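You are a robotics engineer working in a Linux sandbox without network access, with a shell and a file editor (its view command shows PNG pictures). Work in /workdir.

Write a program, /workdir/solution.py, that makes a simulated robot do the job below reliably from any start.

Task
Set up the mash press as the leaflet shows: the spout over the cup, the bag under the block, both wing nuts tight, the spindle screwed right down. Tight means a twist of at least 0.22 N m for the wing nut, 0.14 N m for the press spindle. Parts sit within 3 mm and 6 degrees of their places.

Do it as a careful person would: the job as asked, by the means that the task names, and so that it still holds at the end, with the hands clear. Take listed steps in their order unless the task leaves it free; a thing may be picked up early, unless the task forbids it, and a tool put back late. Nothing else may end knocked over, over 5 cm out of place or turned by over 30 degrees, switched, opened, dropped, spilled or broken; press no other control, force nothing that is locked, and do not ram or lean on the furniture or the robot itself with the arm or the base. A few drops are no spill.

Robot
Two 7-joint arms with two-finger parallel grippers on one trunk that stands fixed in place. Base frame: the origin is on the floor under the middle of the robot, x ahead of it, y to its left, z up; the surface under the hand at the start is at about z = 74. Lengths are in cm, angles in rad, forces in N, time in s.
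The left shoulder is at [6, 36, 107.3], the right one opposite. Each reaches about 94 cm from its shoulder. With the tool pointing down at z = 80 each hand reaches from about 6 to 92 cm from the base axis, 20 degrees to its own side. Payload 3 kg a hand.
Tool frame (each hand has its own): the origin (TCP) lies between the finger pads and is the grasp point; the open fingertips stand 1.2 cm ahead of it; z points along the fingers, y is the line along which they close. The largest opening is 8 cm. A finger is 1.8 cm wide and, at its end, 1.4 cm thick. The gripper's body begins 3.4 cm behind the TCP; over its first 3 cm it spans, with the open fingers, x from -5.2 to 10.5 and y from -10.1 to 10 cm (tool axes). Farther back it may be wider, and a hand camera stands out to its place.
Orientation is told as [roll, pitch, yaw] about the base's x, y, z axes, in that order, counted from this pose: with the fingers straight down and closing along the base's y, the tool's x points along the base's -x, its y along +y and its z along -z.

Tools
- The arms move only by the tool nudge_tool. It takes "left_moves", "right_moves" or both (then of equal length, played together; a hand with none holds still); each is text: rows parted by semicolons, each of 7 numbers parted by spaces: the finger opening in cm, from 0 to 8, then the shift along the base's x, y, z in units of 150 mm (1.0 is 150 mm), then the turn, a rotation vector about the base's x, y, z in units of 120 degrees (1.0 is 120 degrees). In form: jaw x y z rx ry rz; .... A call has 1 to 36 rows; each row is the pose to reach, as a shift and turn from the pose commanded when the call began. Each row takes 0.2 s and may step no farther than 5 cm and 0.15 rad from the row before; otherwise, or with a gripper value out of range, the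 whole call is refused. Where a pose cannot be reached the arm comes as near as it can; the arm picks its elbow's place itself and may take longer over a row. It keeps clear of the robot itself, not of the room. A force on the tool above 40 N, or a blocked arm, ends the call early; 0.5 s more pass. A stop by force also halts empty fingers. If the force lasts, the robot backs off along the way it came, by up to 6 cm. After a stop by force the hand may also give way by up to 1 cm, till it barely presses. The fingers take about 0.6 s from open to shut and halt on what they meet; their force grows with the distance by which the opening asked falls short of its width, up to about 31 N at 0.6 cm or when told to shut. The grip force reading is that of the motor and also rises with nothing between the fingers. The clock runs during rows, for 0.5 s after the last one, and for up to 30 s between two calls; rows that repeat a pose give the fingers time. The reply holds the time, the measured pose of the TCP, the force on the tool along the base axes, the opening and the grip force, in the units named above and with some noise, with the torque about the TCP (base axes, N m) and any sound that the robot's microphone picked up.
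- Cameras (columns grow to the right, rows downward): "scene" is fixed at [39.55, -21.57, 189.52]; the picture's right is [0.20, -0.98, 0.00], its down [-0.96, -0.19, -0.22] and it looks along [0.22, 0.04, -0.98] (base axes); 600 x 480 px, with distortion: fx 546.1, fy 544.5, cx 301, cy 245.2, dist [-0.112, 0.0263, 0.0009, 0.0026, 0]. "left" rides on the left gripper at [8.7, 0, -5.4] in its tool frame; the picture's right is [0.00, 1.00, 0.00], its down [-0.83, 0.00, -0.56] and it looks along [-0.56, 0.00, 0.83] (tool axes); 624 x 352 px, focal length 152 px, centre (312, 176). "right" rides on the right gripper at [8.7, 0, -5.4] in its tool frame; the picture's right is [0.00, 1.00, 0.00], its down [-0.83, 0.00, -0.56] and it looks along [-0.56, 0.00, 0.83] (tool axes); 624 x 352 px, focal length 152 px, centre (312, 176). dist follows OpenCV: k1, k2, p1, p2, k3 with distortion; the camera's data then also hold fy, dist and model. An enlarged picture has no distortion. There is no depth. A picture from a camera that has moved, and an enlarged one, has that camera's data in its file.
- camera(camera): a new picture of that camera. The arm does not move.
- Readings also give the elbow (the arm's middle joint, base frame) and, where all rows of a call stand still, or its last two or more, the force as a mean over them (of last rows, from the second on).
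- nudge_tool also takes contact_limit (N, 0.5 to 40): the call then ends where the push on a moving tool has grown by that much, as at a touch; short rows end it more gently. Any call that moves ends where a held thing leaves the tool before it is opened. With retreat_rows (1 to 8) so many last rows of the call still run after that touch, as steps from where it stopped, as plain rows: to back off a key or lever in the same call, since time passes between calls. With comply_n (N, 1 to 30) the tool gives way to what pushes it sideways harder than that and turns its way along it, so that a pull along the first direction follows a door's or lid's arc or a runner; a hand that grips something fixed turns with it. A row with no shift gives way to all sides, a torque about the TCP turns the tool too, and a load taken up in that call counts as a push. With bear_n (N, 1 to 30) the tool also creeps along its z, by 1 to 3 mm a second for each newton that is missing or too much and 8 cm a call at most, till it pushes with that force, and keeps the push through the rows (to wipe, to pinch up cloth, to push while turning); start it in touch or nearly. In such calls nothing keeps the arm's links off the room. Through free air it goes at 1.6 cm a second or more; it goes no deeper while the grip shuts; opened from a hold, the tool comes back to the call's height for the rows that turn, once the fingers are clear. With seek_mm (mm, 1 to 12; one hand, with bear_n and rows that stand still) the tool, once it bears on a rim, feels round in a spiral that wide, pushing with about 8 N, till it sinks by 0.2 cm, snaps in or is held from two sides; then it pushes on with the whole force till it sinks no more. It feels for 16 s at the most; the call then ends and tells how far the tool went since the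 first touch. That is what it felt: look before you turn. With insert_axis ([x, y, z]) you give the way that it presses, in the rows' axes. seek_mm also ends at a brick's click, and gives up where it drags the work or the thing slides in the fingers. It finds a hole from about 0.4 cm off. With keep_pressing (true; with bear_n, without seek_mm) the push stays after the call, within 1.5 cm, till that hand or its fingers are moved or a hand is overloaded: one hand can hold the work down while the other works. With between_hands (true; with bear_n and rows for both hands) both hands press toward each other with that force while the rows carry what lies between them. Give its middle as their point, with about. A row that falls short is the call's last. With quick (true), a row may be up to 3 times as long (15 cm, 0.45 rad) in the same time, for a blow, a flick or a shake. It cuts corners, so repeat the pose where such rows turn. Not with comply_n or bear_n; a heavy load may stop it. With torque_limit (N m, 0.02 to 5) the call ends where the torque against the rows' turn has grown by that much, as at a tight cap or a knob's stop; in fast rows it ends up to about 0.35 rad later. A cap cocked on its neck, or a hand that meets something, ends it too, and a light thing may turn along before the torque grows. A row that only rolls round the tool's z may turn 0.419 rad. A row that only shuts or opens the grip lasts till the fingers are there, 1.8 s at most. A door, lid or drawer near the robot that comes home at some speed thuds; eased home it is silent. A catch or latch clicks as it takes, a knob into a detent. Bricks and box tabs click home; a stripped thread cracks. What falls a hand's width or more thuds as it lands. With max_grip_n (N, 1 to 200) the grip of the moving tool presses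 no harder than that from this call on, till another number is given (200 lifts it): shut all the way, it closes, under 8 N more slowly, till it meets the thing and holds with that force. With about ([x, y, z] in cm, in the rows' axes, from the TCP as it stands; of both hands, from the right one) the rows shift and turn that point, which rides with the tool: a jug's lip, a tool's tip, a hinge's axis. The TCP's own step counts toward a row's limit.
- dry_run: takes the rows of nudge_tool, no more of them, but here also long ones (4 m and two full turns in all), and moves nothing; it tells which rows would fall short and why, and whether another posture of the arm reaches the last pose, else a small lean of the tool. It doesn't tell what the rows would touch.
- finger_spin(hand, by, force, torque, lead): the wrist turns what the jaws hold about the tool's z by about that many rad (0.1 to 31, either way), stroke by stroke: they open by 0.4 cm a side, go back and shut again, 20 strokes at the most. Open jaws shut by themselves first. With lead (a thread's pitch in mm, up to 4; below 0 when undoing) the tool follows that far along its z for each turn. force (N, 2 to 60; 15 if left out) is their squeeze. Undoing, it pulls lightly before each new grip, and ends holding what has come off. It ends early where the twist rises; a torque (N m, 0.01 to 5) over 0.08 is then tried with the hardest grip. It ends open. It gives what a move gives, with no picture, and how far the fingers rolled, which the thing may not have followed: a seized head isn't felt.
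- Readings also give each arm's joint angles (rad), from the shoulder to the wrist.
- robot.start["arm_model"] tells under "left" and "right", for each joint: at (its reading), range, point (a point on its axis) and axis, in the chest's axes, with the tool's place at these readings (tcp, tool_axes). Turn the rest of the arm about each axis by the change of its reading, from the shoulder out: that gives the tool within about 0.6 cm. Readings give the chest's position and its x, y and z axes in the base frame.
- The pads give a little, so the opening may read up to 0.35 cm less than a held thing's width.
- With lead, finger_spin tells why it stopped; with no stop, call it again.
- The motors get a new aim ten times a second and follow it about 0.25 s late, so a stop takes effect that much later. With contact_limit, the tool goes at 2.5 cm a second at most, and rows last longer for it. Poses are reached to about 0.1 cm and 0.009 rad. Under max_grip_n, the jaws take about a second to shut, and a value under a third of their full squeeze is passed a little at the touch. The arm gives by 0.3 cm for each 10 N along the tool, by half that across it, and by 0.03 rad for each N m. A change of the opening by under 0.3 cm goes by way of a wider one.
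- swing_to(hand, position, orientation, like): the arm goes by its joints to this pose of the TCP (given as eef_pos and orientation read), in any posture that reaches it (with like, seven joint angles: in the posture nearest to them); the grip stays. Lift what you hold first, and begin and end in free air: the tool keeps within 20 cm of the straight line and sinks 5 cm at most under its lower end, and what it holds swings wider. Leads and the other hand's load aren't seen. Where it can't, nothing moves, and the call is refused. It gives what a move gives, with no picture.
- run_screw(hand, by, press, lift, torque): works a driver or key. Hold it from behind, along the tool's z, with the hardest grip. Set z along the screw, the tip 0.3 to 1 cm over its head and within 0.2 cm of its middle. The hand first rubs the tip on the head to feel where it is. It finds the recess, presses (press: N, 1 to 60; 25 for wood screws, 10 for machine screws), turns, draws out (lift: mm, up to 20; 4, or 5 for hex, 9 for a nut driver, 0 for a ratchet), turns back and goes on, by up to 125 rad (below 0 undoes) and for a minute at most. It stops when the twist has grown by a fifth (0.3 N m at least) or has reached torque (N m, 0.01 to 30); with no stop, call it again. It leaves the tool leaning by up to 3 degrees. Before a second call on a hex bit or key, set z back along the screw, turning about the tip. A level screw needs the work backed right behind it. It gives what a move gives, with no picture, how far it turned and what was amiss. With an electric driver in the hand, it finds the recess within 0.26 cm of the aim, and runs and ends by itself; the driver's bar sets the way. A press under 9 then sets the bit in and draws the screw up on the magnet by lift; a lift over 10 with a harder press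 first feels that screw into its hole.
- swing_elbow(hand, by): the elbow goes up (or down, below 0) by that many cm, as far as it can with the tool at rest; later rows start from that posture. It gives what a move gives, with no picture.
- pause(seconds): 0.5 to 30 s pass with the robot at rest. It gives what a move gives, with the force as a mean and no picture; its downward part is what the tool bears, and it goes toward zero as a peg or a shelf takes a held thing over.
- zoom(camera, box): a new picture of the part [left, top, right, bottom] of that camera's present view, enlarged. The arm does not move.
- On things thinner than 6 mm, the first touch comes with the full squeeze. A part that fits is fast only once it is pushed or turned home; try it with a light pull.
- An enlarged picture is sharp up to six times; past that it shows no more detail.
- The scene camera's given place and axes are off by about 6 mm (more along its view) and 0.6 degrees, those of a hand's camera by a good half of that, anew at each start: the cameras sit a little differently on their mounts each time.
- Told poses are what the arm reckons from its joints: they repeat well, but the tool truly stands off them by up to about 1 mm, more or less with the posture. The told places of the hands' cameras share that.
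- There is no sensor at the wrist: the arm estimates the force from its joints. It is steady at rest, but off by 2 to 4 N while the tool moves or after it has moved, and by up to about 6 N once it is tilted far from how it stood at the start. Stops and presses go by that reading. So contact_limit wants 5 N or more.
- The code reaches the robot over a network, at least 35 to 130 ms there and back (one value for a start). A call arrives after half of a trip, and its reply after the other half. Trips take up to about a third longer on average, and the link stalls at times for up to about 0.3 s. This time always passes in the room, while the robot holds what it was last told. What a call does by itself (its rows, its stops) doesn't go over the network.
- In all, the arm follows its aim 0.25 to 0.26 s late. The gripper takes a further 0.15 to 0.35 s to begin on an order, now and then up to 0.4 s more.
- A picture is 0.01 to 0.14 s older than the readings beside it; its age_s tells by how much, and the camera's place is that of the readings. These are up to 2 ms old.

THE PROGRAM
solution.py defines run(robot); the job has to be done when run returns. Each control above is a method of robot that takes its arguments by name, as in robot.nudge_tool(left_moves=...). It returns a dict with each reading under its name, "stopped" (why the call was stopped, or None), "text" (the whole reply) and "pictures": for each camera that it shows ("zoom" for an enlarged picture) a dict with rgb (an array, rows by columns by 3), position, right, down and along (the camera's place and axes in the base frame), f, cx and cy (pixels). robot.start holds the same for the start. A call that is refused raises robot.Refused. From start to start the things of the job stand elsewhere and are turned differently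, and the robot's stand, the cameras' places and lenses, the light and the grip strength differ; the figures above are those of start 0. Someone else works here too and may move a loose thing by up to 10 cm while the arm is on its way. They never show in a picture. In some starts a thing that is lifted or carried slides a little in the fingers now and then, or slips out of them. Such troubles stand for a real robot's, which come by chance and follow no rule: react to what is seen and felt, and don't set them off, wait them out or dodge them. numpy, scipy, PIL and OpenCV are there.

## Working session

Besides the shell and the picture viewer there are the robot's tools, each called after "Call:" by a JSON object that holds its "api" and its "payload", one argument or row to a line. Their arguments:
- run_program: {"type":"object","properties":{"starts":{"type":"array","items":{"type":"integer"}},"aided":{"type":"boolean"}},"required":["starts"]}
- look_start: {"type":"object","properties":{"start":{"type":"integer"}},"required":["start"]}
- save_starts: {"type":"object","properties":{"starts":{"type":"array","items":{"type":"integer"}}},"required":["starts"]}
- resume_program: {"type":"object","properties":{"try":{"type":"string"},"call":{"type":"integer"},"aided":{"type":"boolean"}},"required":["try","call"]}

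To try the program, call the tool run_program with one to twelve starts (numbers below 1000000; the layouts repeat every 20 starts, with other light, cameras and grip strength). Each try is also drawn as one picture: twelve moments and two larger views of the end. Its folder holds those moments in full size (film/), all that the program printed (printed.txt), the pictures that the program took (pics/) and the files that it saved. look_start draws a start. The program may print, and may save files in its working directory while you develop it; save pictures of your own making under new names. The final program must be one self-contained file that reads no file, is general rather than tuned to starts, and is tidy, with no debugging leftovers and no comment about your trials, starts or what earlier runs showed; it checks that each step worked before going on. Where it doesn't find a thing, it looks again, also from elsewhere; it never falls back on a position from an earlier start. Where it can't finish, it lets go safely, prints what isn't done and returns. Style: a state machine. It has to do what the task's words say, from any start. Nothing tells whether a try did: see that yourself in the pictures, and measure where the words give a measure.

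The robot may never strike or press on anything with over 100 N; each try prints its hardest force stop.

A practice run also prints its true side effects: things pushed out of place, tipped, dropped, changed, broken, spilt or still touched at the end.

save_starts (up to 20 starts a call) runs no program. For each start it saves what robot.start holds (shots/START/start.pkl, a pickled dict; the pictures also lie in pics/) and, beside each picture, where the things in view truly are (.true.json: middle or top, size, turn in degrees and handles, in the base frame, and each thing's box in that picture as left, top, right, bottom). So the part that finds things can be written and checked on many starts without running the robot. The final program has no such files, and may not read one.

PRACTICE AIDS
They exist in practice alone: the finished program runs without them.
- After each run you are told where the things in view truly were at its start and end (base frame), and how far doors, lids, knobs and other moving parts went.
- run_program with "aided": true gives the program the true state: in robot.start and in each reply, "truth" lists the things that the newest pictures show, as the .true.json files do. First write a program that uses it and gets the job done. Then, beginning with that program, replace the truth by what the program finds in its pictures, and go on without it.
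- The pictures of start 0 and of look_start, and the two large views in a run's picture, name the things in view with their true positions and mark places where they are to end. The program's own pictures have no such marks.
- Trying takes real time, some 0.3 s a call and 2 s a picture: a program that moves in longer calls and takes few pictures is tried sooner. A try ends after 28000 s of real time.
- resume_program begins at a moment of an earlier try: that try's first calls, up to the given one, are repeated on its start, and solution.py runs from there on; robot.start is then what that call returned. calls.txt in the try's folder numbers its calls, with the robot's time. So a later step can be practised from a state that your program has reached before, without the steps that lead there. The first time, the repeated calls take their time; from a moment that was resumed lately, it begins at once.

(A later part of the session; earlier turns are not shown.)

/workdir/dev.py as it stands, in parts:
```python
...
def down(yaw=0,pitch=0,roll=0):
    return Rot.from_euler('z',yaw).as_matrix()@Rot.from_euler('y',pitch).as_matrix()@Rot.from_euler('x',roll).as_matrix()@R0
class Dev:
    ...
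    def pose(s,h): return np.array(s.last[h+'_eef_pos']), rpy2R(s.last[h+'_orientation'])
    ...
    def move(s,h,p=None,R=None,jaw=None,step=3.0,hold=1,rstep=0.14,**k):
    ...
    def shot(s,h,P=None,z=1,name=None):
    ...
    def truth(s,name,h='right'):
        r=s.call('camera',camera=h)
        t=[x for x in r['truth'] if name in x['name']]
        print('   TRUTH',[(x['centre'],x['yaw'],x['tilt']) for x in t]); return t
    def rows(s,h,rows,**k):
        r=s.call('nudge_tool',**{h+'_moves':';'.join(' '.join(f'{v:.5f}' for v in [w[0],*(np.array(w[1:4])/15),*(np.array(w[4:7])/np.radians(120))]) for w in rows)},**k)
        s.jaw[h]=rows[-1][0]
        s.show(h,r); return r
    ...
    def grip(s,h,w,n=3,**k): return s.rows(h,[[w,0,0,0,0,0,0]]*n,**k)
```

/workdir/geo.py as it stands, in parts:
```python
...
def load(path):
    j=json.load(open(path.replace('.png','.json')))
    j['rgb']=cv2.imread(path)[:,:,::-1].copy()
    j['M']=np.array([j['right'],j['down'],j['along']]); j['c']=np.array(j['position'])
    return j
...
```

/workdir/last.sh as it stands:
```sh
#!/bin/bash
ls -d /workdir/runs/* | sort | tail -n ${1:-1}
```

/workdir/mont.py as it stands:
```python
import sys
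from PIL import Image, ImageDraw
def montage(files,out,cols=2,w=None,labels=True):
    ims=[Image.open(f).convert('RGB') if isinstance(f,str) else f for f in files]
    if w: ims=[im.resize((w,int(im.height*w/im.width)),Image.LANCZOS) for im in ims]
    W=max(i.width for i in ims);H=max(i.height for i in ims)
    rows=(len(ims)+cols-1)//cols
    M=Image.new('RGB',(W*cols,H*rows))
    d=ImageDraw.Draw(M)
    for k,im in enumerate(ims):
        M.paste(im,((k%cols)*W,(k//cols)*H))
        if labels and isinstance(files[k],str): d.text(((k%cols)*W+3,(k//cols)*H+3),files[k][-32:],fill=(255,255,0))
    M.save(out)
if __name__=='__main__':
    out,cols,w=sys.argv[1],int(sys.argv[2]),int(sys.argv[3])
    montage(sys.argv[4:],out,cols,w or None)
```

Call:
{"api": "run_program", "payload": {
  "starts": [0],
  "aided": true
}}

```text
start 0: the program ran to its end; ended at 162 s after 101 calls; force stops 0; side effects: mp bar is still touched; picture: runs/011_start0/film.png
truly, at the start (base frame, cm): drip cup middle [55.3, -14.2, 75.8], turned -124.0 degrees; drip pan middle [48.5, 3.6, 75.0], turned -102.0 degrees; perforated barrel middle [73.6, 9.4, 77.3], turned -120.0 degrees; cassava mash bag middle [86.4, 17.8, 76.6], turned -116.0 degrees; pressing block middle [80.3, -33.4, 75.8], turned -52.0 degrees; cross beam middle [56.5, -31.0, 75.4], turned -66.0 degrees; wing nut middle [69.5, -30.9, 75.2], turned -88.0 degrees; wing nut middle [64.6, -44.7, 75.2], turned 72.0 degrees; press spindle middle [92.8, -42.0, 75.5], turned 46.0 degrees
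truly, at the end (base frame, cm): drip cup middle [46.6, -10.7, 75.8], turned -129.0 degrees; drip pan middle [70.3, -13.9, 79.5], turned -91.0 degrees; perforated barrel middle [72.0, -13.8, 82.2], turned -120.0 degrees; cassava mash bag middle [71.9, -13.8, 82.0], turned -116.0 degrees; cross beam middle [72.0, -13.9, 91.4], turned -90.0 degrees; wing nut middle [69.5, -30.9, 75.2], turned -88.0 degrees; wing nut middle [64.6, -44.7, 75.2], turned 72.0 degrees; press spindle middle [92.8, -42.0, 75.5], turned 46.0 degrees; leaflet middle [99.4, -14.0, 87.3], turned -90.0 degrees; spindle holder middle [78.1, -43.5, 75.8], turned -90.0 degrees
4] T=[-0.18, 0.15, -0.03] w=2.73 g=30.6 stop=None pics=[]
right t=138.9 rt=3.6 p=[ 72.05 -13.97  88.2 ] err=[0.   0.03 0.6 ] rerr=[-0.    -0.003 -0.   ] F=[0.4, 0.6, -1.5] T=[-0.15, 0.1, 0.0] w=2.73 g=30.3 stop=stopped in row 7 (right hand): the force on the tool changed by as much as was asked; the commanded pose now lies on the row's line, as far along as the tool got pics=[]
right t=140.1 p=[72.05, -13.97, 88.2] o=[-0.002, -0.002, 0.7] F=[0.4, 0.5, -0.8] T=[-0.13, 0.14, 0.02] w=5.02 g=0.1 stop=None []
right t=141.7 rt=2.2 p=[ 72.01 -13.97  98.02] err=[-0.04  0.03  0.02] rerr=[-0.    -0.003 -0.   ] F=[-0.3, -0.2, -0.1] T=[0.0, -0.04, 0.04] w=5.02 g=0.2 stop=None pics=[]
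   TRUTH [([72.0, -13.8, 86.4], -11.0, 0)]
right t=144.6 rt=2.4 p=[ 56.57 -31.06  97.91] err=[ 0.02 -0.01 -0.09] rerr=[-0.003  0.001  0.003] F=[0.9, 1.8, -0.4] T=[-0.09, 0.21, 0.0] w=6.03 g=0.1 stop=None pics=[]
right t=147.0 rt=2.2 p=[ 56.55 -31.07  75.62] err=[ 0.   -0.02  0.02] rerr=[-0.002 -0.004  0.003] F=[0.1, 0.7, -0.9] T=[-0.01, 0.13, 0.08] w=6.03 g=0.0 stop=None pics=[]
right t=148.7 p=[56.55, -31.06, 75.64] o=[-0.003, 0.003, 1.993] F=[0.1, 0.0, -0.7] T=[0.02, 0.09, 0.06] w=3.57 g=30.9 stop=None []
right t=151.1 rt=5.0 p=[ 56.56 -31.03  98.03] err=[0.01 0.02 0.03] rerr=[-0.002  0.    -0.006] F=[-0.8, 0.0, -2.6] T=[0.02, -0.02, -0.03] w=3.57 g=30.7 stop=None pics=[]
   TRUTH [([56.5, -31.0, 97.8], -67.0, 0)]
right t=153.8 rt=5.1 p=[ 72.1  -13.99  98.03] err=[0.05 0.01 0.03] rerr=[ 0.    -0.004  0.   ] F=[0.3, 0.2, -1.8] T=[0.03, 0.04, -0.04] w=3.57 g=31.1 stop=None pics=[]
right t=154.8 rt=2.2 p=[ 71.98 -14.04  96.38] err=[-0.07 -0.04 -0.12] rerr=[-0.002 -0.004  0.   ] F=[-0.3, 0.3, -3.0] T=[-0.07, 0.08, 0.1] w=3.57 g=31.3 stop=None pics=[]
right t=156.0 rt=2.3 p=[ 72.05 -13.96  96.06] err=[0.   0.04 0.06] rerr=[0.007 0.009 0.   ] F=[-0.2, 0.4, -2.8] T=[-0.05, 0.04, -0.08] w=3.57 g=30.9 stop=None pics=[]
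right t=158.2 rt=3.6 p=[ 72.1  -14.04  94.45] err=[ 0.05 -0.04 -0.05] rerr=[-0.001 -0.002  0.   ] F=[1.1, 0.5, -1.1] T=[-0.03, 0.15, 0.16] w=3.57 g=31.0 stop=None pics=[]
   TRUTH [([72.0, -13.9, 94.2], -91.0, 0)]
right t=161.9 rt=7.4 p=[ 72.08 -14.01  91.63] err=[ 0.03 -0.01  1.63] rerr=[ 0.    -0.002  0.002] F=[0.6, 0.1, -0.7] T=[-0.06, -0.01, 0.21] w=3.57 g=30.7 stop=stopped in row 15 (right hand): the force on the tool changed by as much as was asked; the commanded pose now lies on the row's line, as far along as the tool got pics=[]
   TRUTH [([72.0, -13.9, 91.4], -90.0, 0)]
```

```bash
cd /workdir; grep -E "TRUTH|stopped|o=" $(./last.sh)/printed.txt | sed 's/the force on the tool changed.*/contact/; s/rerr=[^F]*//; s/T=[^w]*//' | cut -c1-170
```

```text
right t=11.8 p=[55.25, -14.27, 76.59] o=[0.0, 0.0, 0.0] F=[0.7, 0.6, -1.8] w=0.0 g=5.4 stop=None []
right t=20.4 p=[62.05, -13.99, 76.83] o=[0.0, 0.0, 0.0] F=[1.1, -0.3, -0.2] w=6.53 g=0.0 stop=None []
   TRUTH [([46.6, -10.7, 75.8], -129.0, 0)]
left t=28.6 p=[73.55, 9.46, 79.57] o=[0.003, -0.155, -0.4] F=[2.8, 0.7, 3.1] w=6.93 g=31.0 stop=None []
   TRUTH [([73.7, 9.3, 81.6], -120.0, 1)]
left t=34.3 rt=6.3 p=[63.08  7.91 79.57] err=[ 0.08 -0.09  0.57] F=[1.1, 0.7, 0.7] w=6.93 g=30.5 stop=stopped in row 11 (left hand): contact
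left t=35.5 p=[63.09, 7.91, 79.57] o=[0.004, -0.153, -0.405] F=[1.5, 0.3, 0.1] w=8.0 g=0.1 stop=None []
left t=44.7 p=[86.46, 17.72, 77.68] o=[0.0, -0.352, -0.192] F=[0.5, 1.7, 0.4] w=5.68 g=7.9 stop=None []
   TRUTH [([86.3, 17.9, 86.9], -117.0, 0)]
left t=52.7 rt=3.5 p=[56.   16.05 77.71] err=[0.   0.05 0.71] F=[1.6, 2.6, 0.7] w=5.68 g=5.5 stop=stopped in row 6 (left hand): contact
left t=53.7 p=[56.01, 16.05, 77.7] o=[-0.002, -0.344, -0.201] F=[1.4, 3.2, 1.2] w=7.97 g=0.1 stop=None []
right t=67.0 p=[50.25, 3.37, 75.76] o=[-0.002, -0.002, 0.494] F=[1.1, -0.3, -1.1] w=6.12 g=31.2 stop=None []
right t=77.3 rt=2.3 p=[ 72.12 -14.03  80.25] err=[ 0.07 -0.03  0.7 ] F=[0.2, -0.3, 0.5] w=6.12 g=30.8 stop=stopped in row 7 (right hand): contact
right t=78.8 p=[72.04, -14.04, 80.24] o=[0.0, 0.001, 0.696] F=[0.1, 0.5, 0.1] w=6.73 g=0.1 stop=None []
   TRUTH [([70.3, -14.0, 79.5], -91.0, 0)]
   TRUTH [([63.1, 7.9, 77.3], -120.0, 0)]
right t=87.3 p=[63.11, 7.87, 79.56] o=[-0.002, -0.003, 0.693] F=[1.0, 0.1, -0.3] w=6.99 g=31.1 stop=None []
right t=97.4 rt=4.6 p=[ 72.07 -13.97  84.46] err=[0.02 0.03 0.66] F=[0.0, 0.2, 0.6] w=6.99 g=30.9 stop=stopped in row 6 (right hand): contact
right t=98.6 p=[72.07, -13.97, 84.46] o=[0.0, -0.002, 0.695] F=[-0.3, 0.5, -0.2] w=8.0 g=0.1 stop=None []
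   TRUTH [([72.0, -13.8, 82.2], -120.0, 0)]
   TRUTH [([55.9, 16.1, 76.6], -117.0, 0)]
right t=108.9 p=[55.92, 16.11, 78.64] o=[-0.002, -0.002, 0.698] F=[0.3, 0.8, 0.4] w=5.45 g=4.1 stop=None []
   TRUTH [([55.7, 16.2, 98.9], -116.0, 0)]
right t=119.6 rt=4.6 p=[ 72.04 -14.    86.73] err=[-0.01  0.    0.73] F=[-0.6, -1.1, 1.1] w=5.45 g=4.6 stop=stopped in row 6 (right hand): contact
   TRUTH [([71.9, -13.8, 84.7], -116.0, 0)]
right t=120.8 p=[72.04, -13.99, 86.73] o=[-0.002, 0.0, 0.7] F=[-0.6, -1.1, 1.0] w=7.95 g=0.1 stop=None []
   TRUTH [([71.9, -13.8, 82.0], -116.0, 0)]
right t=129.0 p=[80.28, -33.39, 77.59] o=[0.004, -0.005, -0.004] F=[0.4, 0.1, -0.4] w=2.73 g=31.2 stop=None []
   TRUTH [([80.2, -33.2, 98.2], -51.0, 1)]
right t=138.9 rt=3.6 p=[ 72.05 -13.97  88.2 ] err=[0.   0.03 0.6 ] F=[0.4, 0.6, -1.5] w=2.73 g=30.3 stop=stopped in row 7 (right hand): contact
right t=140.1 p=[72.05, -13.97, 88.2] o=[-0.002, -0.002, 0.7] F=[0.4, 0.5, -0.8] w=5.02 g=0.1 stop=None []
   TRUTH [([72.0, -13.8, 86.4], -11.0, 0)]
right t=148.7 p=[56.55, -31.06, 75.64] o=[-0.003, 0.003, 1.993] F=[0.1, 0.0, -0.7] w=3.57 g=30.9 stop=None []
   TRUTH [([56.5, -31.0, 97.8], -67.0, 0)]
   TRUTH [([72.0, -13.9, 94.2], -91.0, 0)]
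right t=161.9 rt=7.4 p=[ 72.08 -14.01  91.63] err=[ 0.03 -0.01  1.63] F=[0.6, 0.1, -0.7] w=3.57 g=30.7 stop=stopped in row 15 (right hand): contact
   TRUTH [([72.0, -13.9, 91.4], -90.0, 0)]
```

```bash
cd /workdir; cat > showlog.py <<'EOF'
import pickle,sys
from mont import *
L=pickle.load(open(sys.argv[1]+'/log.pkl','rb'))
sel=eval(sys.argv[2]) if len(sys.argv)>2 else range(len(L))
ims=[]
for i in sel:
    im=Image.fromarray(L[i]['rgb']); ImageDraw.Draw(im).text((3,3),f"{i} {L[i].get('name')}",fill=(255,255,0)); ims.append(im)
montage(ims,'tmp/a.png',3,int(sys.argv[3]) if len(sys.argv)>3 else None)
EOF
python3 showlog.py $(./last.sh); tail -3 $(./last.sh)/calls.txt
```

```text
99 158.3 s camera
100 161.9 s nudge_tool
101 162.2 s camera
```

View /workdir/tmp/a.png

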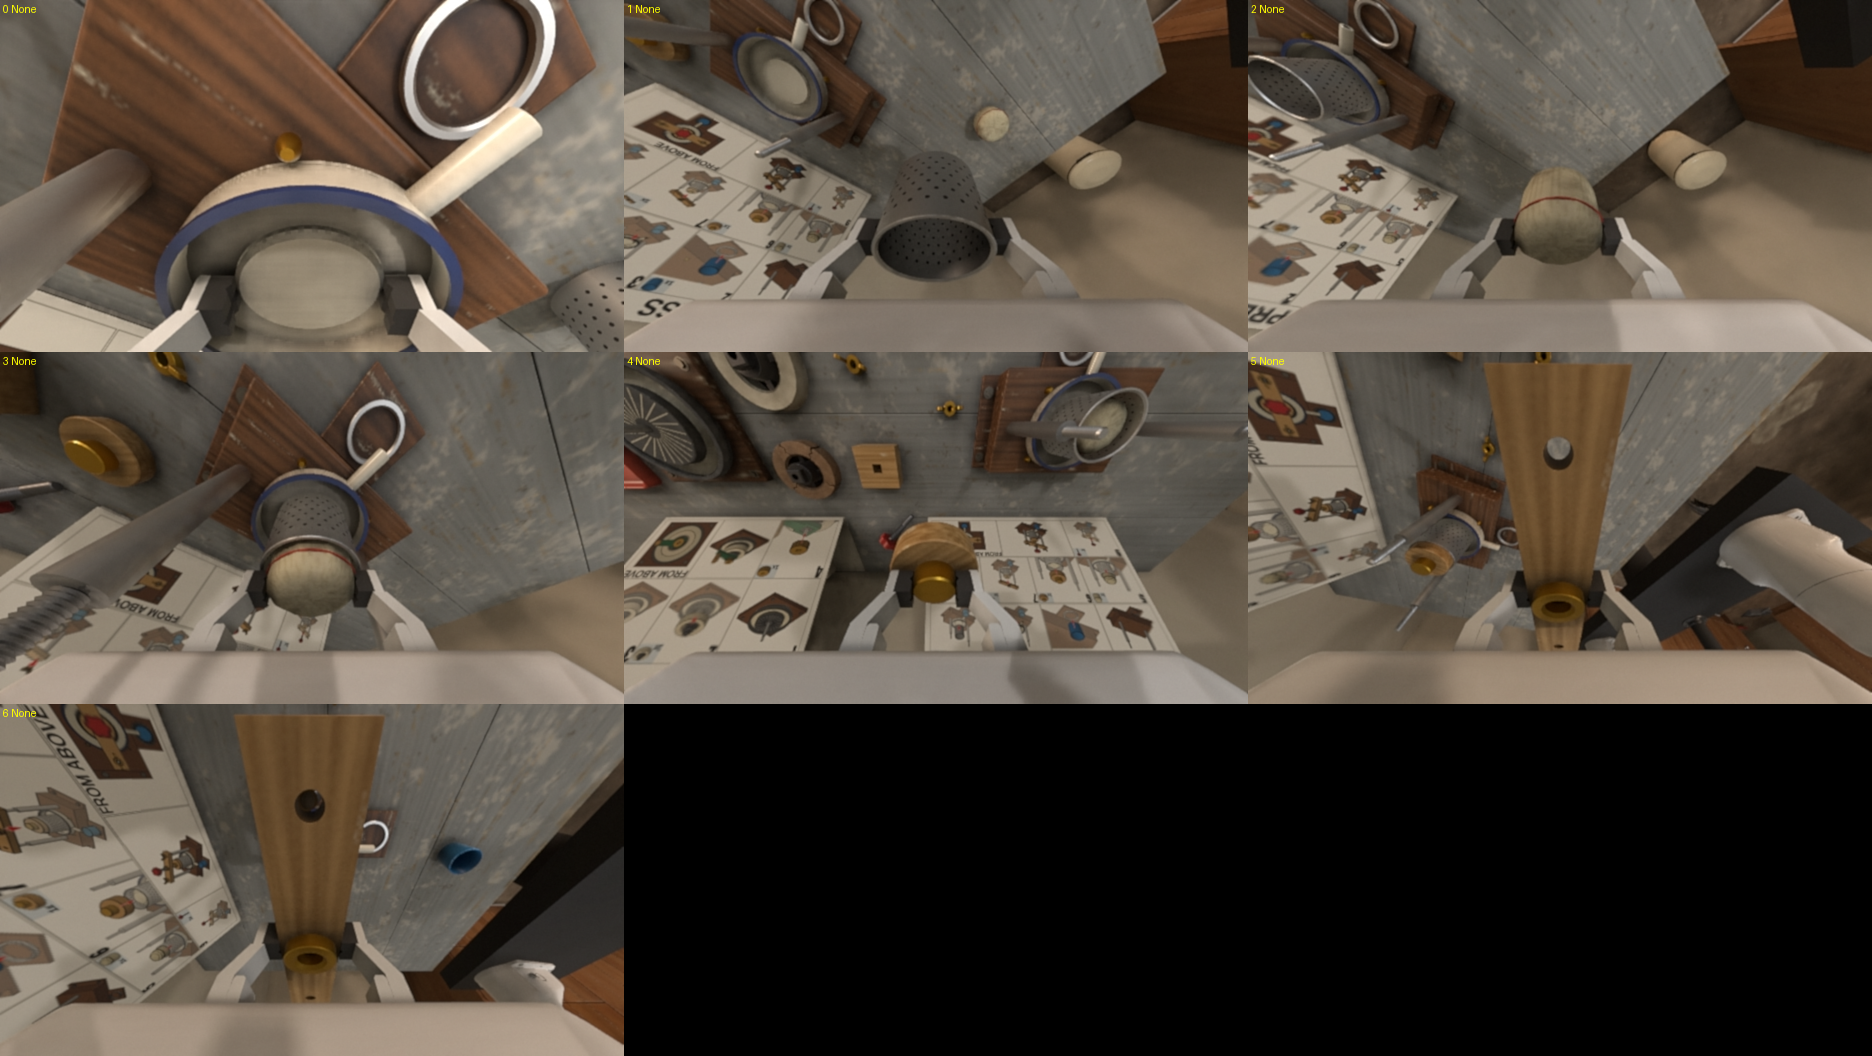

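```bash
cd /workdir; ls; cat dev.py; cat solution.py; ls runs
```

```text
__pycache__
calib_test.py
dev.py
geo.py
last.sh
m1.py
m2.py
m3.py
m4.py
m5.py
meas.py
mont.py
pics
runs
shots
showlog.py
solution.py
start0
tmp
import numpy as np, time, pickle
from scipy.spatial.transform import Rotation as Rot
R0=np.diag([-1.,1.,-1.])
def rpy2R(o): return Rot.from_euler('xyz',o).as_matrix()@R0
def R2rpy(R): return Rot.from_matrix(R@R0).as_euler('xyz')
def down(yaw=0,pitch=0,roll=0):
    return Rot.from_euler('z',yaw).as_matrix()@Rot.from_euler('y',pitch).as_matrix()@Rot.from_euler('x',roll).as_matrix()@R0
class Dev:
    def __init__(s,robot):
        s.r=robot; s.last=robot.start; s.jaw={h:robot.start.get(h+'_gripper_width',8) for h in('left','right')}; s.log=[]
        s.jaw={h:min(8,v) for h,v in s.jaw.items()}
    def pose(s,h): return np.array(s.last[h+'_eef_pos']), rpy2R(s.last[h+'_orientation'])
    def call(s,name,**k):
        t=time.time(); r=getattr(s.r,name)(**k)
        if 'time' in r: s.last=r
        s.dt=time.time()-t
        return r
    def move(s,h,p=None,R=None,jaw=None,step=3.0,hold=1,rstep=0.14,**k):
        p0,Ra=s.pose(h)
        p=p0 if p is None else np.array(p,float); R=Ra if R is None else R
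        if jaw is not None: s.jaw[h]=jaw
        rv=Rot.from_matrix(R@Ra.T).as_rotvec(); d=p-p0
        n=int(max(1,np.ceil(np.linalg.norm(d)/step),np.ceil(np.linalg.norm(rv)/rstep)))
        n=min(n,36-hold)
        rows=[[s.jaw[h],*(d*min(i,n)/n/15),*(rv*min(i,n)/n/np.radians(120))] for i in range(1,n+1+hold)]
        r=s.call('nudge_tool',**{h+'_moves':';'.join(' '.join(f'{v:.5f}' for v in row) for row in rows)},**k)
        p1,R1=s.pose(h)
        print(f"{h} t={r['time']:.1f} rt={s.dt:.1f} p={p1} err={np.round(p1-p,2)} rerr={np.round(Rot.from_matrix(R1@R.T).as_rotvec(),3)} F={r[h+'_ft_force']} T={r[h+'_ft_torque']} w={r[h+'_gripper_width']} g={r[h+'_grasp_force']} stop={r['stopped']} pics={list(r.get('pictures',{}))}")
        return r
    def cam(s,h):
        p,R=s.pose(h)
        c=p+R@np.array([8.7,0,-5.4]); a=np.radians(34.3)
        return c, np.array([R@[0,1,0],R@[-np.cos(a),0,-np.sin(a)],R@[-np.sin(a),0,np.cos(a)]])
    def zoom_at(s,h,P,z=4):
        c,M=s.cam(h); v=M@(np.array(P)-c); u=312+152.1*v[0]/v[2]; w=176+152.1*v[1]/v[2]
        W,H=624/z/2,352/z/2
        u=np.clip(u,W,624-W); w=np.clip(w,H,352-H)
        r=s.call('zoom',camera=h,box=[int(u-W),int(w-H),int(u+W),int(w+H)])
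        pic=r['pictures']['zoom']; 
        print('zoom',pic['rgb'].shape,pic['f'],f'rt={s.dt:.1f}')
        return pic
    def shot(s,h,P=None,z=1,name=None):
        if z==1: pic=s.call('camera',camera=h)['pictures'][h]
        elif P is None:
            W,H=312/z,176/z
            pic=s.call('zoom',camera=h,box=[int(312-W),int(176-H)-20,int(312+W),int(176+H)-20])['pictures']['zoom']
        else: pic=s.zoom_at(h,P,z)
        p,R=s.pose(h)
        s.log.append(dict(pic,hand=h,tcp=p,R=R,name=name,q=s.last[h+'_joint angles'],width=s.last[h+'_gripper_width']))
        pickle.dump(s.log,open('log.pkl','wb'))
        return pic
    def view(s,h,P,R,dist,z=4,name=None,off=0.0):
        a=np.radians(34.3)+off
        al=R@[-np.sin(a),0,np.cos(a)]
        tcp=np.array(P)-dist*al-R@np.array([8.7,0,-5.4])
        s.move(h,tcp,R,step=4.5)
        return s.shot(h,P,z,name)
    def truth(s,name,h='right'):
        r=s.call('camera',camera=h)
        t=[x for x in r['truth'] if name in x['name']]
        print('   TRUTH',[(x['centre'],x['yaw'],x['tilt']) for x in t]); return t
    def rows(s,h,rows,**k):
        r=s.call('nudge_tool',**{h+'_moves':';'.join(' '.join(f'{v:.5f}' for v in [w[0],*(np.array(w[1:4])/15),*(np.array(w[4:7])/np.radians(120))]) for w in rows)},**k)
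        s.jaw[h]=rows[-1][0]
        s.show(h,r); return r
    def show(s,h,r):
        extra=[l for l in r['text'].split('\n') if not l.startswith(('time','left_','right_','chest','left joints','right joints'))]
        print(f"{h} t={r['time']:.1f} p={r[h+'_eef_pos']} o={r[h+'_orientation']} F={r[h+'_ft_force']} T={r[h+'_ft_torque']} w={r[h+'_gripper_width']} g={r[h+'_grasp_force']} stop={r['stopped']} {extra}")
    def grip(s,h,w,n=3,**k): return s.rows(h,[[w,0,0,0,0,0,0]]*n,**k)
import sys; sys.path.insert(0,'/workdir')
from dev import *
import os
def run(robot):
    d=Dev(robot); H='right'; L='left'
    C=np.array([72.05,-14.0])
    def put(h,xy,z,R,zhi,lim=6):
        d.move(h,[*xy,zhi],R); d.move(h,[*xy,z+1.6],R); d.move(h,[*xy,z+1.1],R,step=0.25)
        d.move(h,[*xy,z-0.4],R,contact_limit=lim,step=0.25)
    d.move(L,[55,25,105],down(0))
    d.move(H,[55.3,-14.2,90],down(0),jaw=7)
    d.move(H,[55.3,-14.2,76.6],down(0))
    d.grip(H,0,1,max_grip_n=12)
    d.move(H,[55.3,-14.2,80],down(0))
    put(H,C+[-10,0],77.2,down(0),80)
    d.grip(H,6.5,1)
    d.move(H,[62.2,-14.1,90],down(0)); d.truth('cup')
    # barrel and bag to staging by left
    R=down(-0.4,-0.15)
    d.move(L,[73.6,9.4,92],R); d.move(L,[73.6,9.4,79.4],R); d.grip(L,0,1); d.move(L,[73.6,9.4,84],R); d.truth('barrel',L)
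    d.move(L,[63,8,84],R); d.move(L,[63,8,79],R,contact_limit=6,step=0.5); d.grip(L,8,1); d.move(L,[63,8,92],R)
    R=down(-0.2,-0.35)
    d.move(L,[86.4,17.8,90],R); d.move(L,[86.4,17.8,77.6],R); d.grip(L,0,1,max_grip_n=6); d.move(L,[86.4,17.8,88],R); d.truth('bag',L)
    d.move(L,[56,16,88],R); d.move(L,[56,16,80],R); d.move(L,[56,16,77],R,contact_limit=6,step=0.5); d.grip(L,8,1); d.move(L,[56,16,95],R)
    d.move(L,[40,40,110],down(0))
    # pan by disc
    y=0.7+np.radians(-12)
    d.move(H,[50.23,3.4,90],down(y))
    d.move(H,[50.23,3.4,77],down(y),jaw=6.7)
    d.move(H,[50.23,3.4,75.75],down(y),contact_limit=6,step=0.4)
    d.grip(H,0,1,max_grip_n=200)
    d.move(H,[50.23,3.4,98],down(y))
    put(H,C,79.95,down(0.7),98)
    d.shot(H,None,1.6)
    d.grip(H,6.7,1); d.move(H,[*C,98],down(0.7)); d.truth('pan')
    b=d.truth('barrel')[0]['centre']
    d.move(H,[*b[:2],98],down(0.7),jaw=8); d.move(H,[*b[:2],79.6],down(0.7)); d.grip(H,0,1); d.move(H,[*b[:2],101],down(0.7))
    d.shot(H,None,1)
    put(H,C,79.6+4.6,down(0.7),101)
    d.grip(H,8,1); d.move(H,[*C,98],down(0.7)); d.truth('barrel')
    b=d.truth('bag')[0]['centre']
    d.move(H,[*b[:2],98],down(0.7),jaw=8); d.move(H,[*b[:2],78.6],down(0.7)); d.grip(H,0,1,max_grip_n=6); d.move(H,[*b[:2],101],down(0.7))
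    d.shot(H,None,1); d.truth('bag')
    put(H,C,86.4,down(0.7),101)
    d.shot(H,None,1); d.truth('bag')
    d.grip(H,8,1); d.move(H,[*C,98],down(0.7)); d.truth('bag')
    d.move(H,[80.3,-33.4,98],down(0),jaw=5); d.move(H,[80.3,-33.4,77.6],down(0)); d.grip(H,0,1,max_grip_n=200); d.move(H,[80.3,-33.4,100],down(0))
    d.shot(H,None,1); d.truth('block')
    put(H,C,77.6+10.4,down(0.7),100)
    d.grip(H,5,1); d.move(H,[*C,98],down(0.7)); d.truth('block')
    y=np.radians(-66+180)
    d.move(H,[56.55,-31.05,98],down(y),jaw=6); d.move(H,[56.55,-31.05,75.6],down(y)); d.grip(H,0,1); d.move(H,[56.55,-31.05,98],down(y))
    d.shot(H,None,1); d.truth('beam')
    put(H,C,93.3+1.6,down(np.pi/2),98)
    d.shot(H,None,1); d.truth('beam')
    d.move(H,[*C,90],down(np.pi/2),contact_limit=8,step=0.25)
    d.truth('beam')
002_start0
003_start0
004_start0
005_start0
006_start0
007_start0
009_start0
010_start0
011_start0
```

```bash
cd /workdir; ls runs/011_start0 runs/011_start0/*/ | head -80; tail -12 runs/011_start0/calls.txt | cut -c1-250; ls shots shots/0 shots/0/pics; cat shots/0/pics/*scene*.true.json | head -c 3000
```

```text
runs/011_start0:
calls.txt
film
film.png
log.pkl
pics
printed.txt
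solution.py

runs/011_start0/film/:
00_0s.png
01_12s.png
02_25s.png
03_45s.png
04_59s.png
05_72s.png
06_83s.png
07_96s.png
08_111s.png
09_134s.png
10_151s.png
11_162s.png

runs/011_start0/pics/:
000_left.json
000_left.png
000_right.json
000_right.png
000_scene.json
000_scene.png
015_right.json
015_right.png
021_left.json
021_left.png
033_left.json
033_left.png
054_zoom.json
054_zoom.png
057_right.json
057_right.png
058_right.json
058_right.png
065_right.json
065_right.png
073_right.json
073_right.png
074_right.json
074_right.png
081_right.json
081_right.png
082_right.json
082_right.png
088_right.json
088_right.png
089_right.json
089_right.png
092_right.json
092_right.png
098_right.json
098_right.png
099_right.json
099_right.png
108_right.json
108_right.png
114_right.json
114_right.png
115_right.json
115_right.png
120_right.json
120_right.png
121_right.json
121_right.png
124_right.json
124_right.png
90 148.7 s nudge_tool
91 151.1 s nudge_tool
92 151.2 s camera
93 151.3 s camera
94 153.8 s nudge_tool
95 154.8 s nudge_tool
96 156.0 s nudge_tool
97 158.2 s nudge_tool
98 158.2 s camera
99 158.3 s camera
100 161.9 s nudge_tool
101 162.2 s camera
shots:
0
1
10
11
12
13
14
15
16
17
18
19
2
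20
21
3
32
38
4
5
6
7
8
9

shots/0:
pics
start.pkl

shots/0/pics:
000_left.json
000_left.png
000_left.true.json
000_right.json
000_right.png
000_right.true.json
000_scene.json
000_scene.png
000_scene.true.json
{"time_s": 0.0, "things": [{"name": "drip cup", "centre": [55.3, -14.2, 75.8], "size": [4.8, 4.7, 3.6], "yaw": -124.0, "tilt": 0, "foot_top_z": [74.0, 77.6], "box": [270, 276, 294, 299]}, {"name": "drip pan", "centre": [48.5, 3.6, 75.0], "size": [11.0, 14.4, 2.0], "yaw": -102.0, "tilt": 0, "foot_top_z": [74.0, 76.0], "box": [170, 269, 224, 336]}, {"name": "perforated barrel", "centre": [73.6, 9.4, 77.3], "size": [7.0, 7.0, 6.6], "yaw": -120.0, "tilt": 0, "foot_top_z": [74.0, 80.6], "box": [174, 163, 212, 204]}, {"name": "cassava mash bag", "centre": [86.4, 17.8, 76.6], "size": [5.8, 5.8, 5.2], "yaw": -116.0, "tilt": 0, "foot_top_z": [74.0, 79.2], "box": [158, 110, 186, 141]}, {"name": "pressing block", "centre": [80.3, -33.4, 75.8], "size": [6.2, 6.2, 3.6], "yaw": -52.0, "tilt": 0, "foot_top_z": [74.0, 77.6], "box": [377, 180, 407, 210]}, {"name": "cross beam", "centre": [56.5, -31.0, 75.4], "size": [19.6, 3.6, 2.8], "yaw": -66.0, "tilt": 0, "foot_top_z": [74.0, 76.8], "box": [315, 280, 411, 317]}, {"name": "wing nut", "centre": [69.5, -30.9, 75.2], "size": [4.2, 1.9, 2.4], "yaw": -88.0, "tilt": 0, "foot_top_z": [74.0, 76.4], "box": [363, 236, 383, 245]}, {"name": "wing nut", "centre": [64.6, -44.7, 75.2], "size": [4.2, 1.9, 2.4], "yaw": 72.0, "tilt": 0, "foot_top_z": [74.0, 76.4], "box": [425, 268, 443, 279]}, {"name": "press spindle", "centre": [92.8, -42.0, 75.5], "size": [4.9, 4.2, 10.0], "yaw": 46.0, "tilt": 80, "foot_top_z": [72.5, 78.5], "box": [420, 128, 463, 165]}]}
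```

View /workdir/start0/pics/000_scene.png

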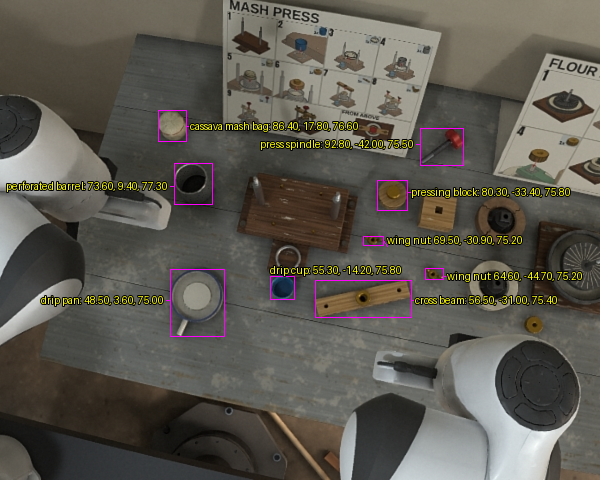

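```bash
cd /workdir; cat > solution.py <<'EOF'
import sys; sys.path.insert(0,'/workdir')
from dev import *
def run(robot):
    d=Dev(robot); H='right'
    d.last=robot.pause(seconds=0.5)
    C=np.array([72.08,-14.01])
    d.grip(H,6,1); d.move(H,[*C,102],down(np.pi/2))
    N=[69.5,-30.9]; y=np.radians(-88)
    y=np.radians(92)
    d.move(H,[*N,102],down(y),jaw=4); d.move(H,[*N,80],down(y)); d.shot(H,[*N,75],3)
    d.move(H,[*N,77],down(y)); d.move(H,[*N,75.5],down(y),step=0.3)
    d.grip(H,0,1,max_grip_n=200); d.move(H,[*N,99],down(y))
    p,R=d.pose(H)
    d.shot(H,p,3); d.truth('nut')
    S=C+[0,-7.8]
    d.move(H,[*S,97],down(0)); d.move(H,[*S,96],down(0),step=0.25)
    p,R=d.pose(H);d.shot(H,p-[0,0,1.5],3); d.truth('nut')
    d.move(H,[*S,93.0],down(0),step=0.25,contact_limit=6)
    p,R=d.pose(H);d.shot(H,p-[0,0,1.5],3); d.truth('nut')
    r=d.rows(H,[[0,0,0,0,0,0,0]]*6,bear_n=6)
    r=d.rows(H,[[0,0,0,0,0,0,-0.2*i] for i in range(1,11)],bear_n=6,torque_limit=0.4)
    p,R=d.pose(H);d.shot(H,p-[0,0,1.5],3); d.truth('nut')
EOF
```

```text
(no output)
```

Call:
{"api": "resume_program", "payload": {
  "try": "011_start0",
  "call": 101,
  "aided": true
}}

```text
start 0: the program ran to its end; ended at 189 s after 23 calls; force stops 0; side effects: mp nut0 is still touched; picture: runs/012_start0/film.png
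truly, at the start (base frame, cm): drip cup middle [55.3, -14.2, 75.8], turned -124.0 degrees; drip pan middle [48.5, 3.6, 75.0], turned -102.0 degrees; perforated barrel middle [73.6, 9.4, 77.3], turned -120.0 degrees; cassava mash bag middle [86.4, 17.8, 76.6], turned -116.0 degrees; pressing block middle [80.3, -33.4, 75.8], turned -52.0 degrees; cross beam middle [56.5, -31.0, 75.4], turned -66.0 degrees; wing nut middle [69.5, -30.9, 75.2], turned -88.0 degrees; wing nut middle [64.6, -44.7, 75.2], turned 72.0 degrees; press spindle middle [92.8, -42.0, 75.5], turned 46.0 degrees
truly, at the end (base frame, cm): drip cup middle [46.6, -10.7, 75.8], turned -129.0 degrees; drip pan middle [70.3, -13.9, 79.5], turned -91.0 degrees; perforated barrel middle [72.0, -13.8, 82.2], turned -120.0 degrees; cassava mash bag middle [71.9, -13.8, 82.0], turned -116.0 degrees; pressing block middle [72.0, -13.8, 86.4], turned -11.0 degrees; cross beam middle [72.0, -13.9, 91.4], turned -90.0 degrees; wing nut middle [72.1, -21.8, 93.9], turned 67.0 degrees; wing nut middle [64.6, -44.7, 75.2], turned 72.0 degrees; press spindle middle [92.8, -42.0, 75.5], turned 46.0 degrees; spindle holder middle [78.1, -43.5, 75.8], turned -90.0 degrees; leaflet middle [99.4, -14.0, 87.3], turned -90.0 degrees; cracked millstone middle [79.1, -57.5, 76.5], turned -90.0 degrees; new millstone middle [64.6, -57.5, 76.5], turned -80.0 degrees
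.08 -14.01 102.03] err=[0.   0.   0.03] rerr=[-0.002  0.002  0.001] F=[1.7, 0.0, -0.4] T=[0.03, 0.15, -0.06] w=5.97 g=0.1 stop=None pics=[]
right t=168.1 rt=2.4 p=[ 69.49 -30.9  101.94] err=[-0.01  0.   -0.06] rerr=[ 0.    -0.002 -0.004] F=[0.4, 0.3, -1.3] T=[-0.1, 0.1, 0.03] w=3.97 g=0.1 stop=None pics=[]
right t=170.4 rt=3.2 p=[ 69.54 -30.93  80.03] err=[ 0.04 -0.03  0.03] rerr=[-0.002 -0.     0.003] F=[0.5, -0.2, 0.0] T=[0.02, 0.11, -0.02] w=3.97 g=0.0 stop=None pics=[]
zoom (352, 624, 3) 456.4 rt=0.9
right t=171.8 rt=2.2 p=[ 69.44 -30.85  76.95] err=[-0.06  0.05 -0.05] rerr=[-0.002 -0.     0.005] F=[0.1, -0.1, 0.4] T=[0.1, 0.09, 0.04] w=3.97 g=0.1 stop=None pics=[]
right t=173.6 rt=2.6 p=[ 69.53 -30.89  75.54] err=[0.03 0.01 0.04] rerr=[-0.002 -0.    -0.005] F=[-0.5, -0.6, -0.5] T=[0.1, 0.01, 0.06] w=3.97 g=0.0 stop=None pics=[]
right t=174.7 p=[69.53, -30.89, 75.54] o=[0.002, -0.007, 1.6] F=[-0.5, -0.9, -0.2] T=[0.22, 0.05, 0.02] w=1.8 g=30.8 stop=None []
right t=177.1 rt=5.5 p=[ 69.5  -30.93  99.  ] err=[ 0.   -0.03  0.  ] rerr=[-0.002 -0.004 -0.004] F=[0.4, 0.7, -0.5] T=[-0.07, 0.34, -0.09] w=1.8 g=31.2 stop=None pics=[]
zoom (352, 624, 3) 456.4 rt=1.0
   TRUTH [([69.5, -31.0, 98.6], -88.0, 1), ([64.6, -44.7, 75.2], 72.0, 0)]
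right t=180.5 rt=5.9 p=[ 72.09 -21.78  97.03] err=[0.01 0.03 0.03] rerr=[0.004 0.002 0.009] F=[-0.5, -0.3, 0.1] T=[0.0, -0.06, -0.06] w=1.8 g=31.1 stop=None pics=[]
right t=182.3 rt=3.9 p=[ 72.08 -21.8   95.93] err=[ 0.    0.01 -0.07] rerr=[ 0.004  0.002 -0.   ] F=[0.2, -0.2, -0.7] T=[0.09, 0.04, 0.06] w=1.8 g=30.8 stop=None pics=[]
zoom (352, 624, 3) 453.9 rt=1.2
   TRUTH [([71.8, -21.6, 95.6], -180.0, 1), ([64.6, -44.7, 75.2], 72.0, 0)]
right t=184.4 rt=3.3 p=[ 72.08 -21.83  95.15] err=[ 0.   -0.02  2.15] rerr=[-0.005  0.    -0.009] F=[-0.1, 0.6, 0.5] T=[-0.01, 0.1, 0.03] w=1.8 g=31.1 stop=stopped in row 6 (right hand): the force on the tool changed by as much as was asked; the commanded pose now lies on the row's line, as far along as the tool got pics=[]
zoom (352, 624, 3) 456.4 rt=1.0
   TRUTH [([71.8, -21.7, 94.8], 180.0, 1), ([64.6, -44.7, 75.2], 72.0, 0)]
right t=186.4 p=[72.08, -21.83, 95.14] o=[-0.005, -0.002, -0.009] F=[-1.8, 0.2, 5.1] T=[-0.06, 0.09, 0.03] w=1.8 g=30.5 stop=None []
right t=189.0 p=[72.05, -22.1, 94.32] o=[0.002, -0.002, -2.004] F=[-0.1, -2.6, 3.1] T=[-0.08, 0.18, 0.08] w=1.8 g=30.7 stop=None []
zoom (352, 624, 3) 456.4 rt=1.3
   TRUTH [([72.1, -21.8, 93.9], 67.0, 0), ([64.6, -44.7, 75.2], 72.0, 0)]
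```

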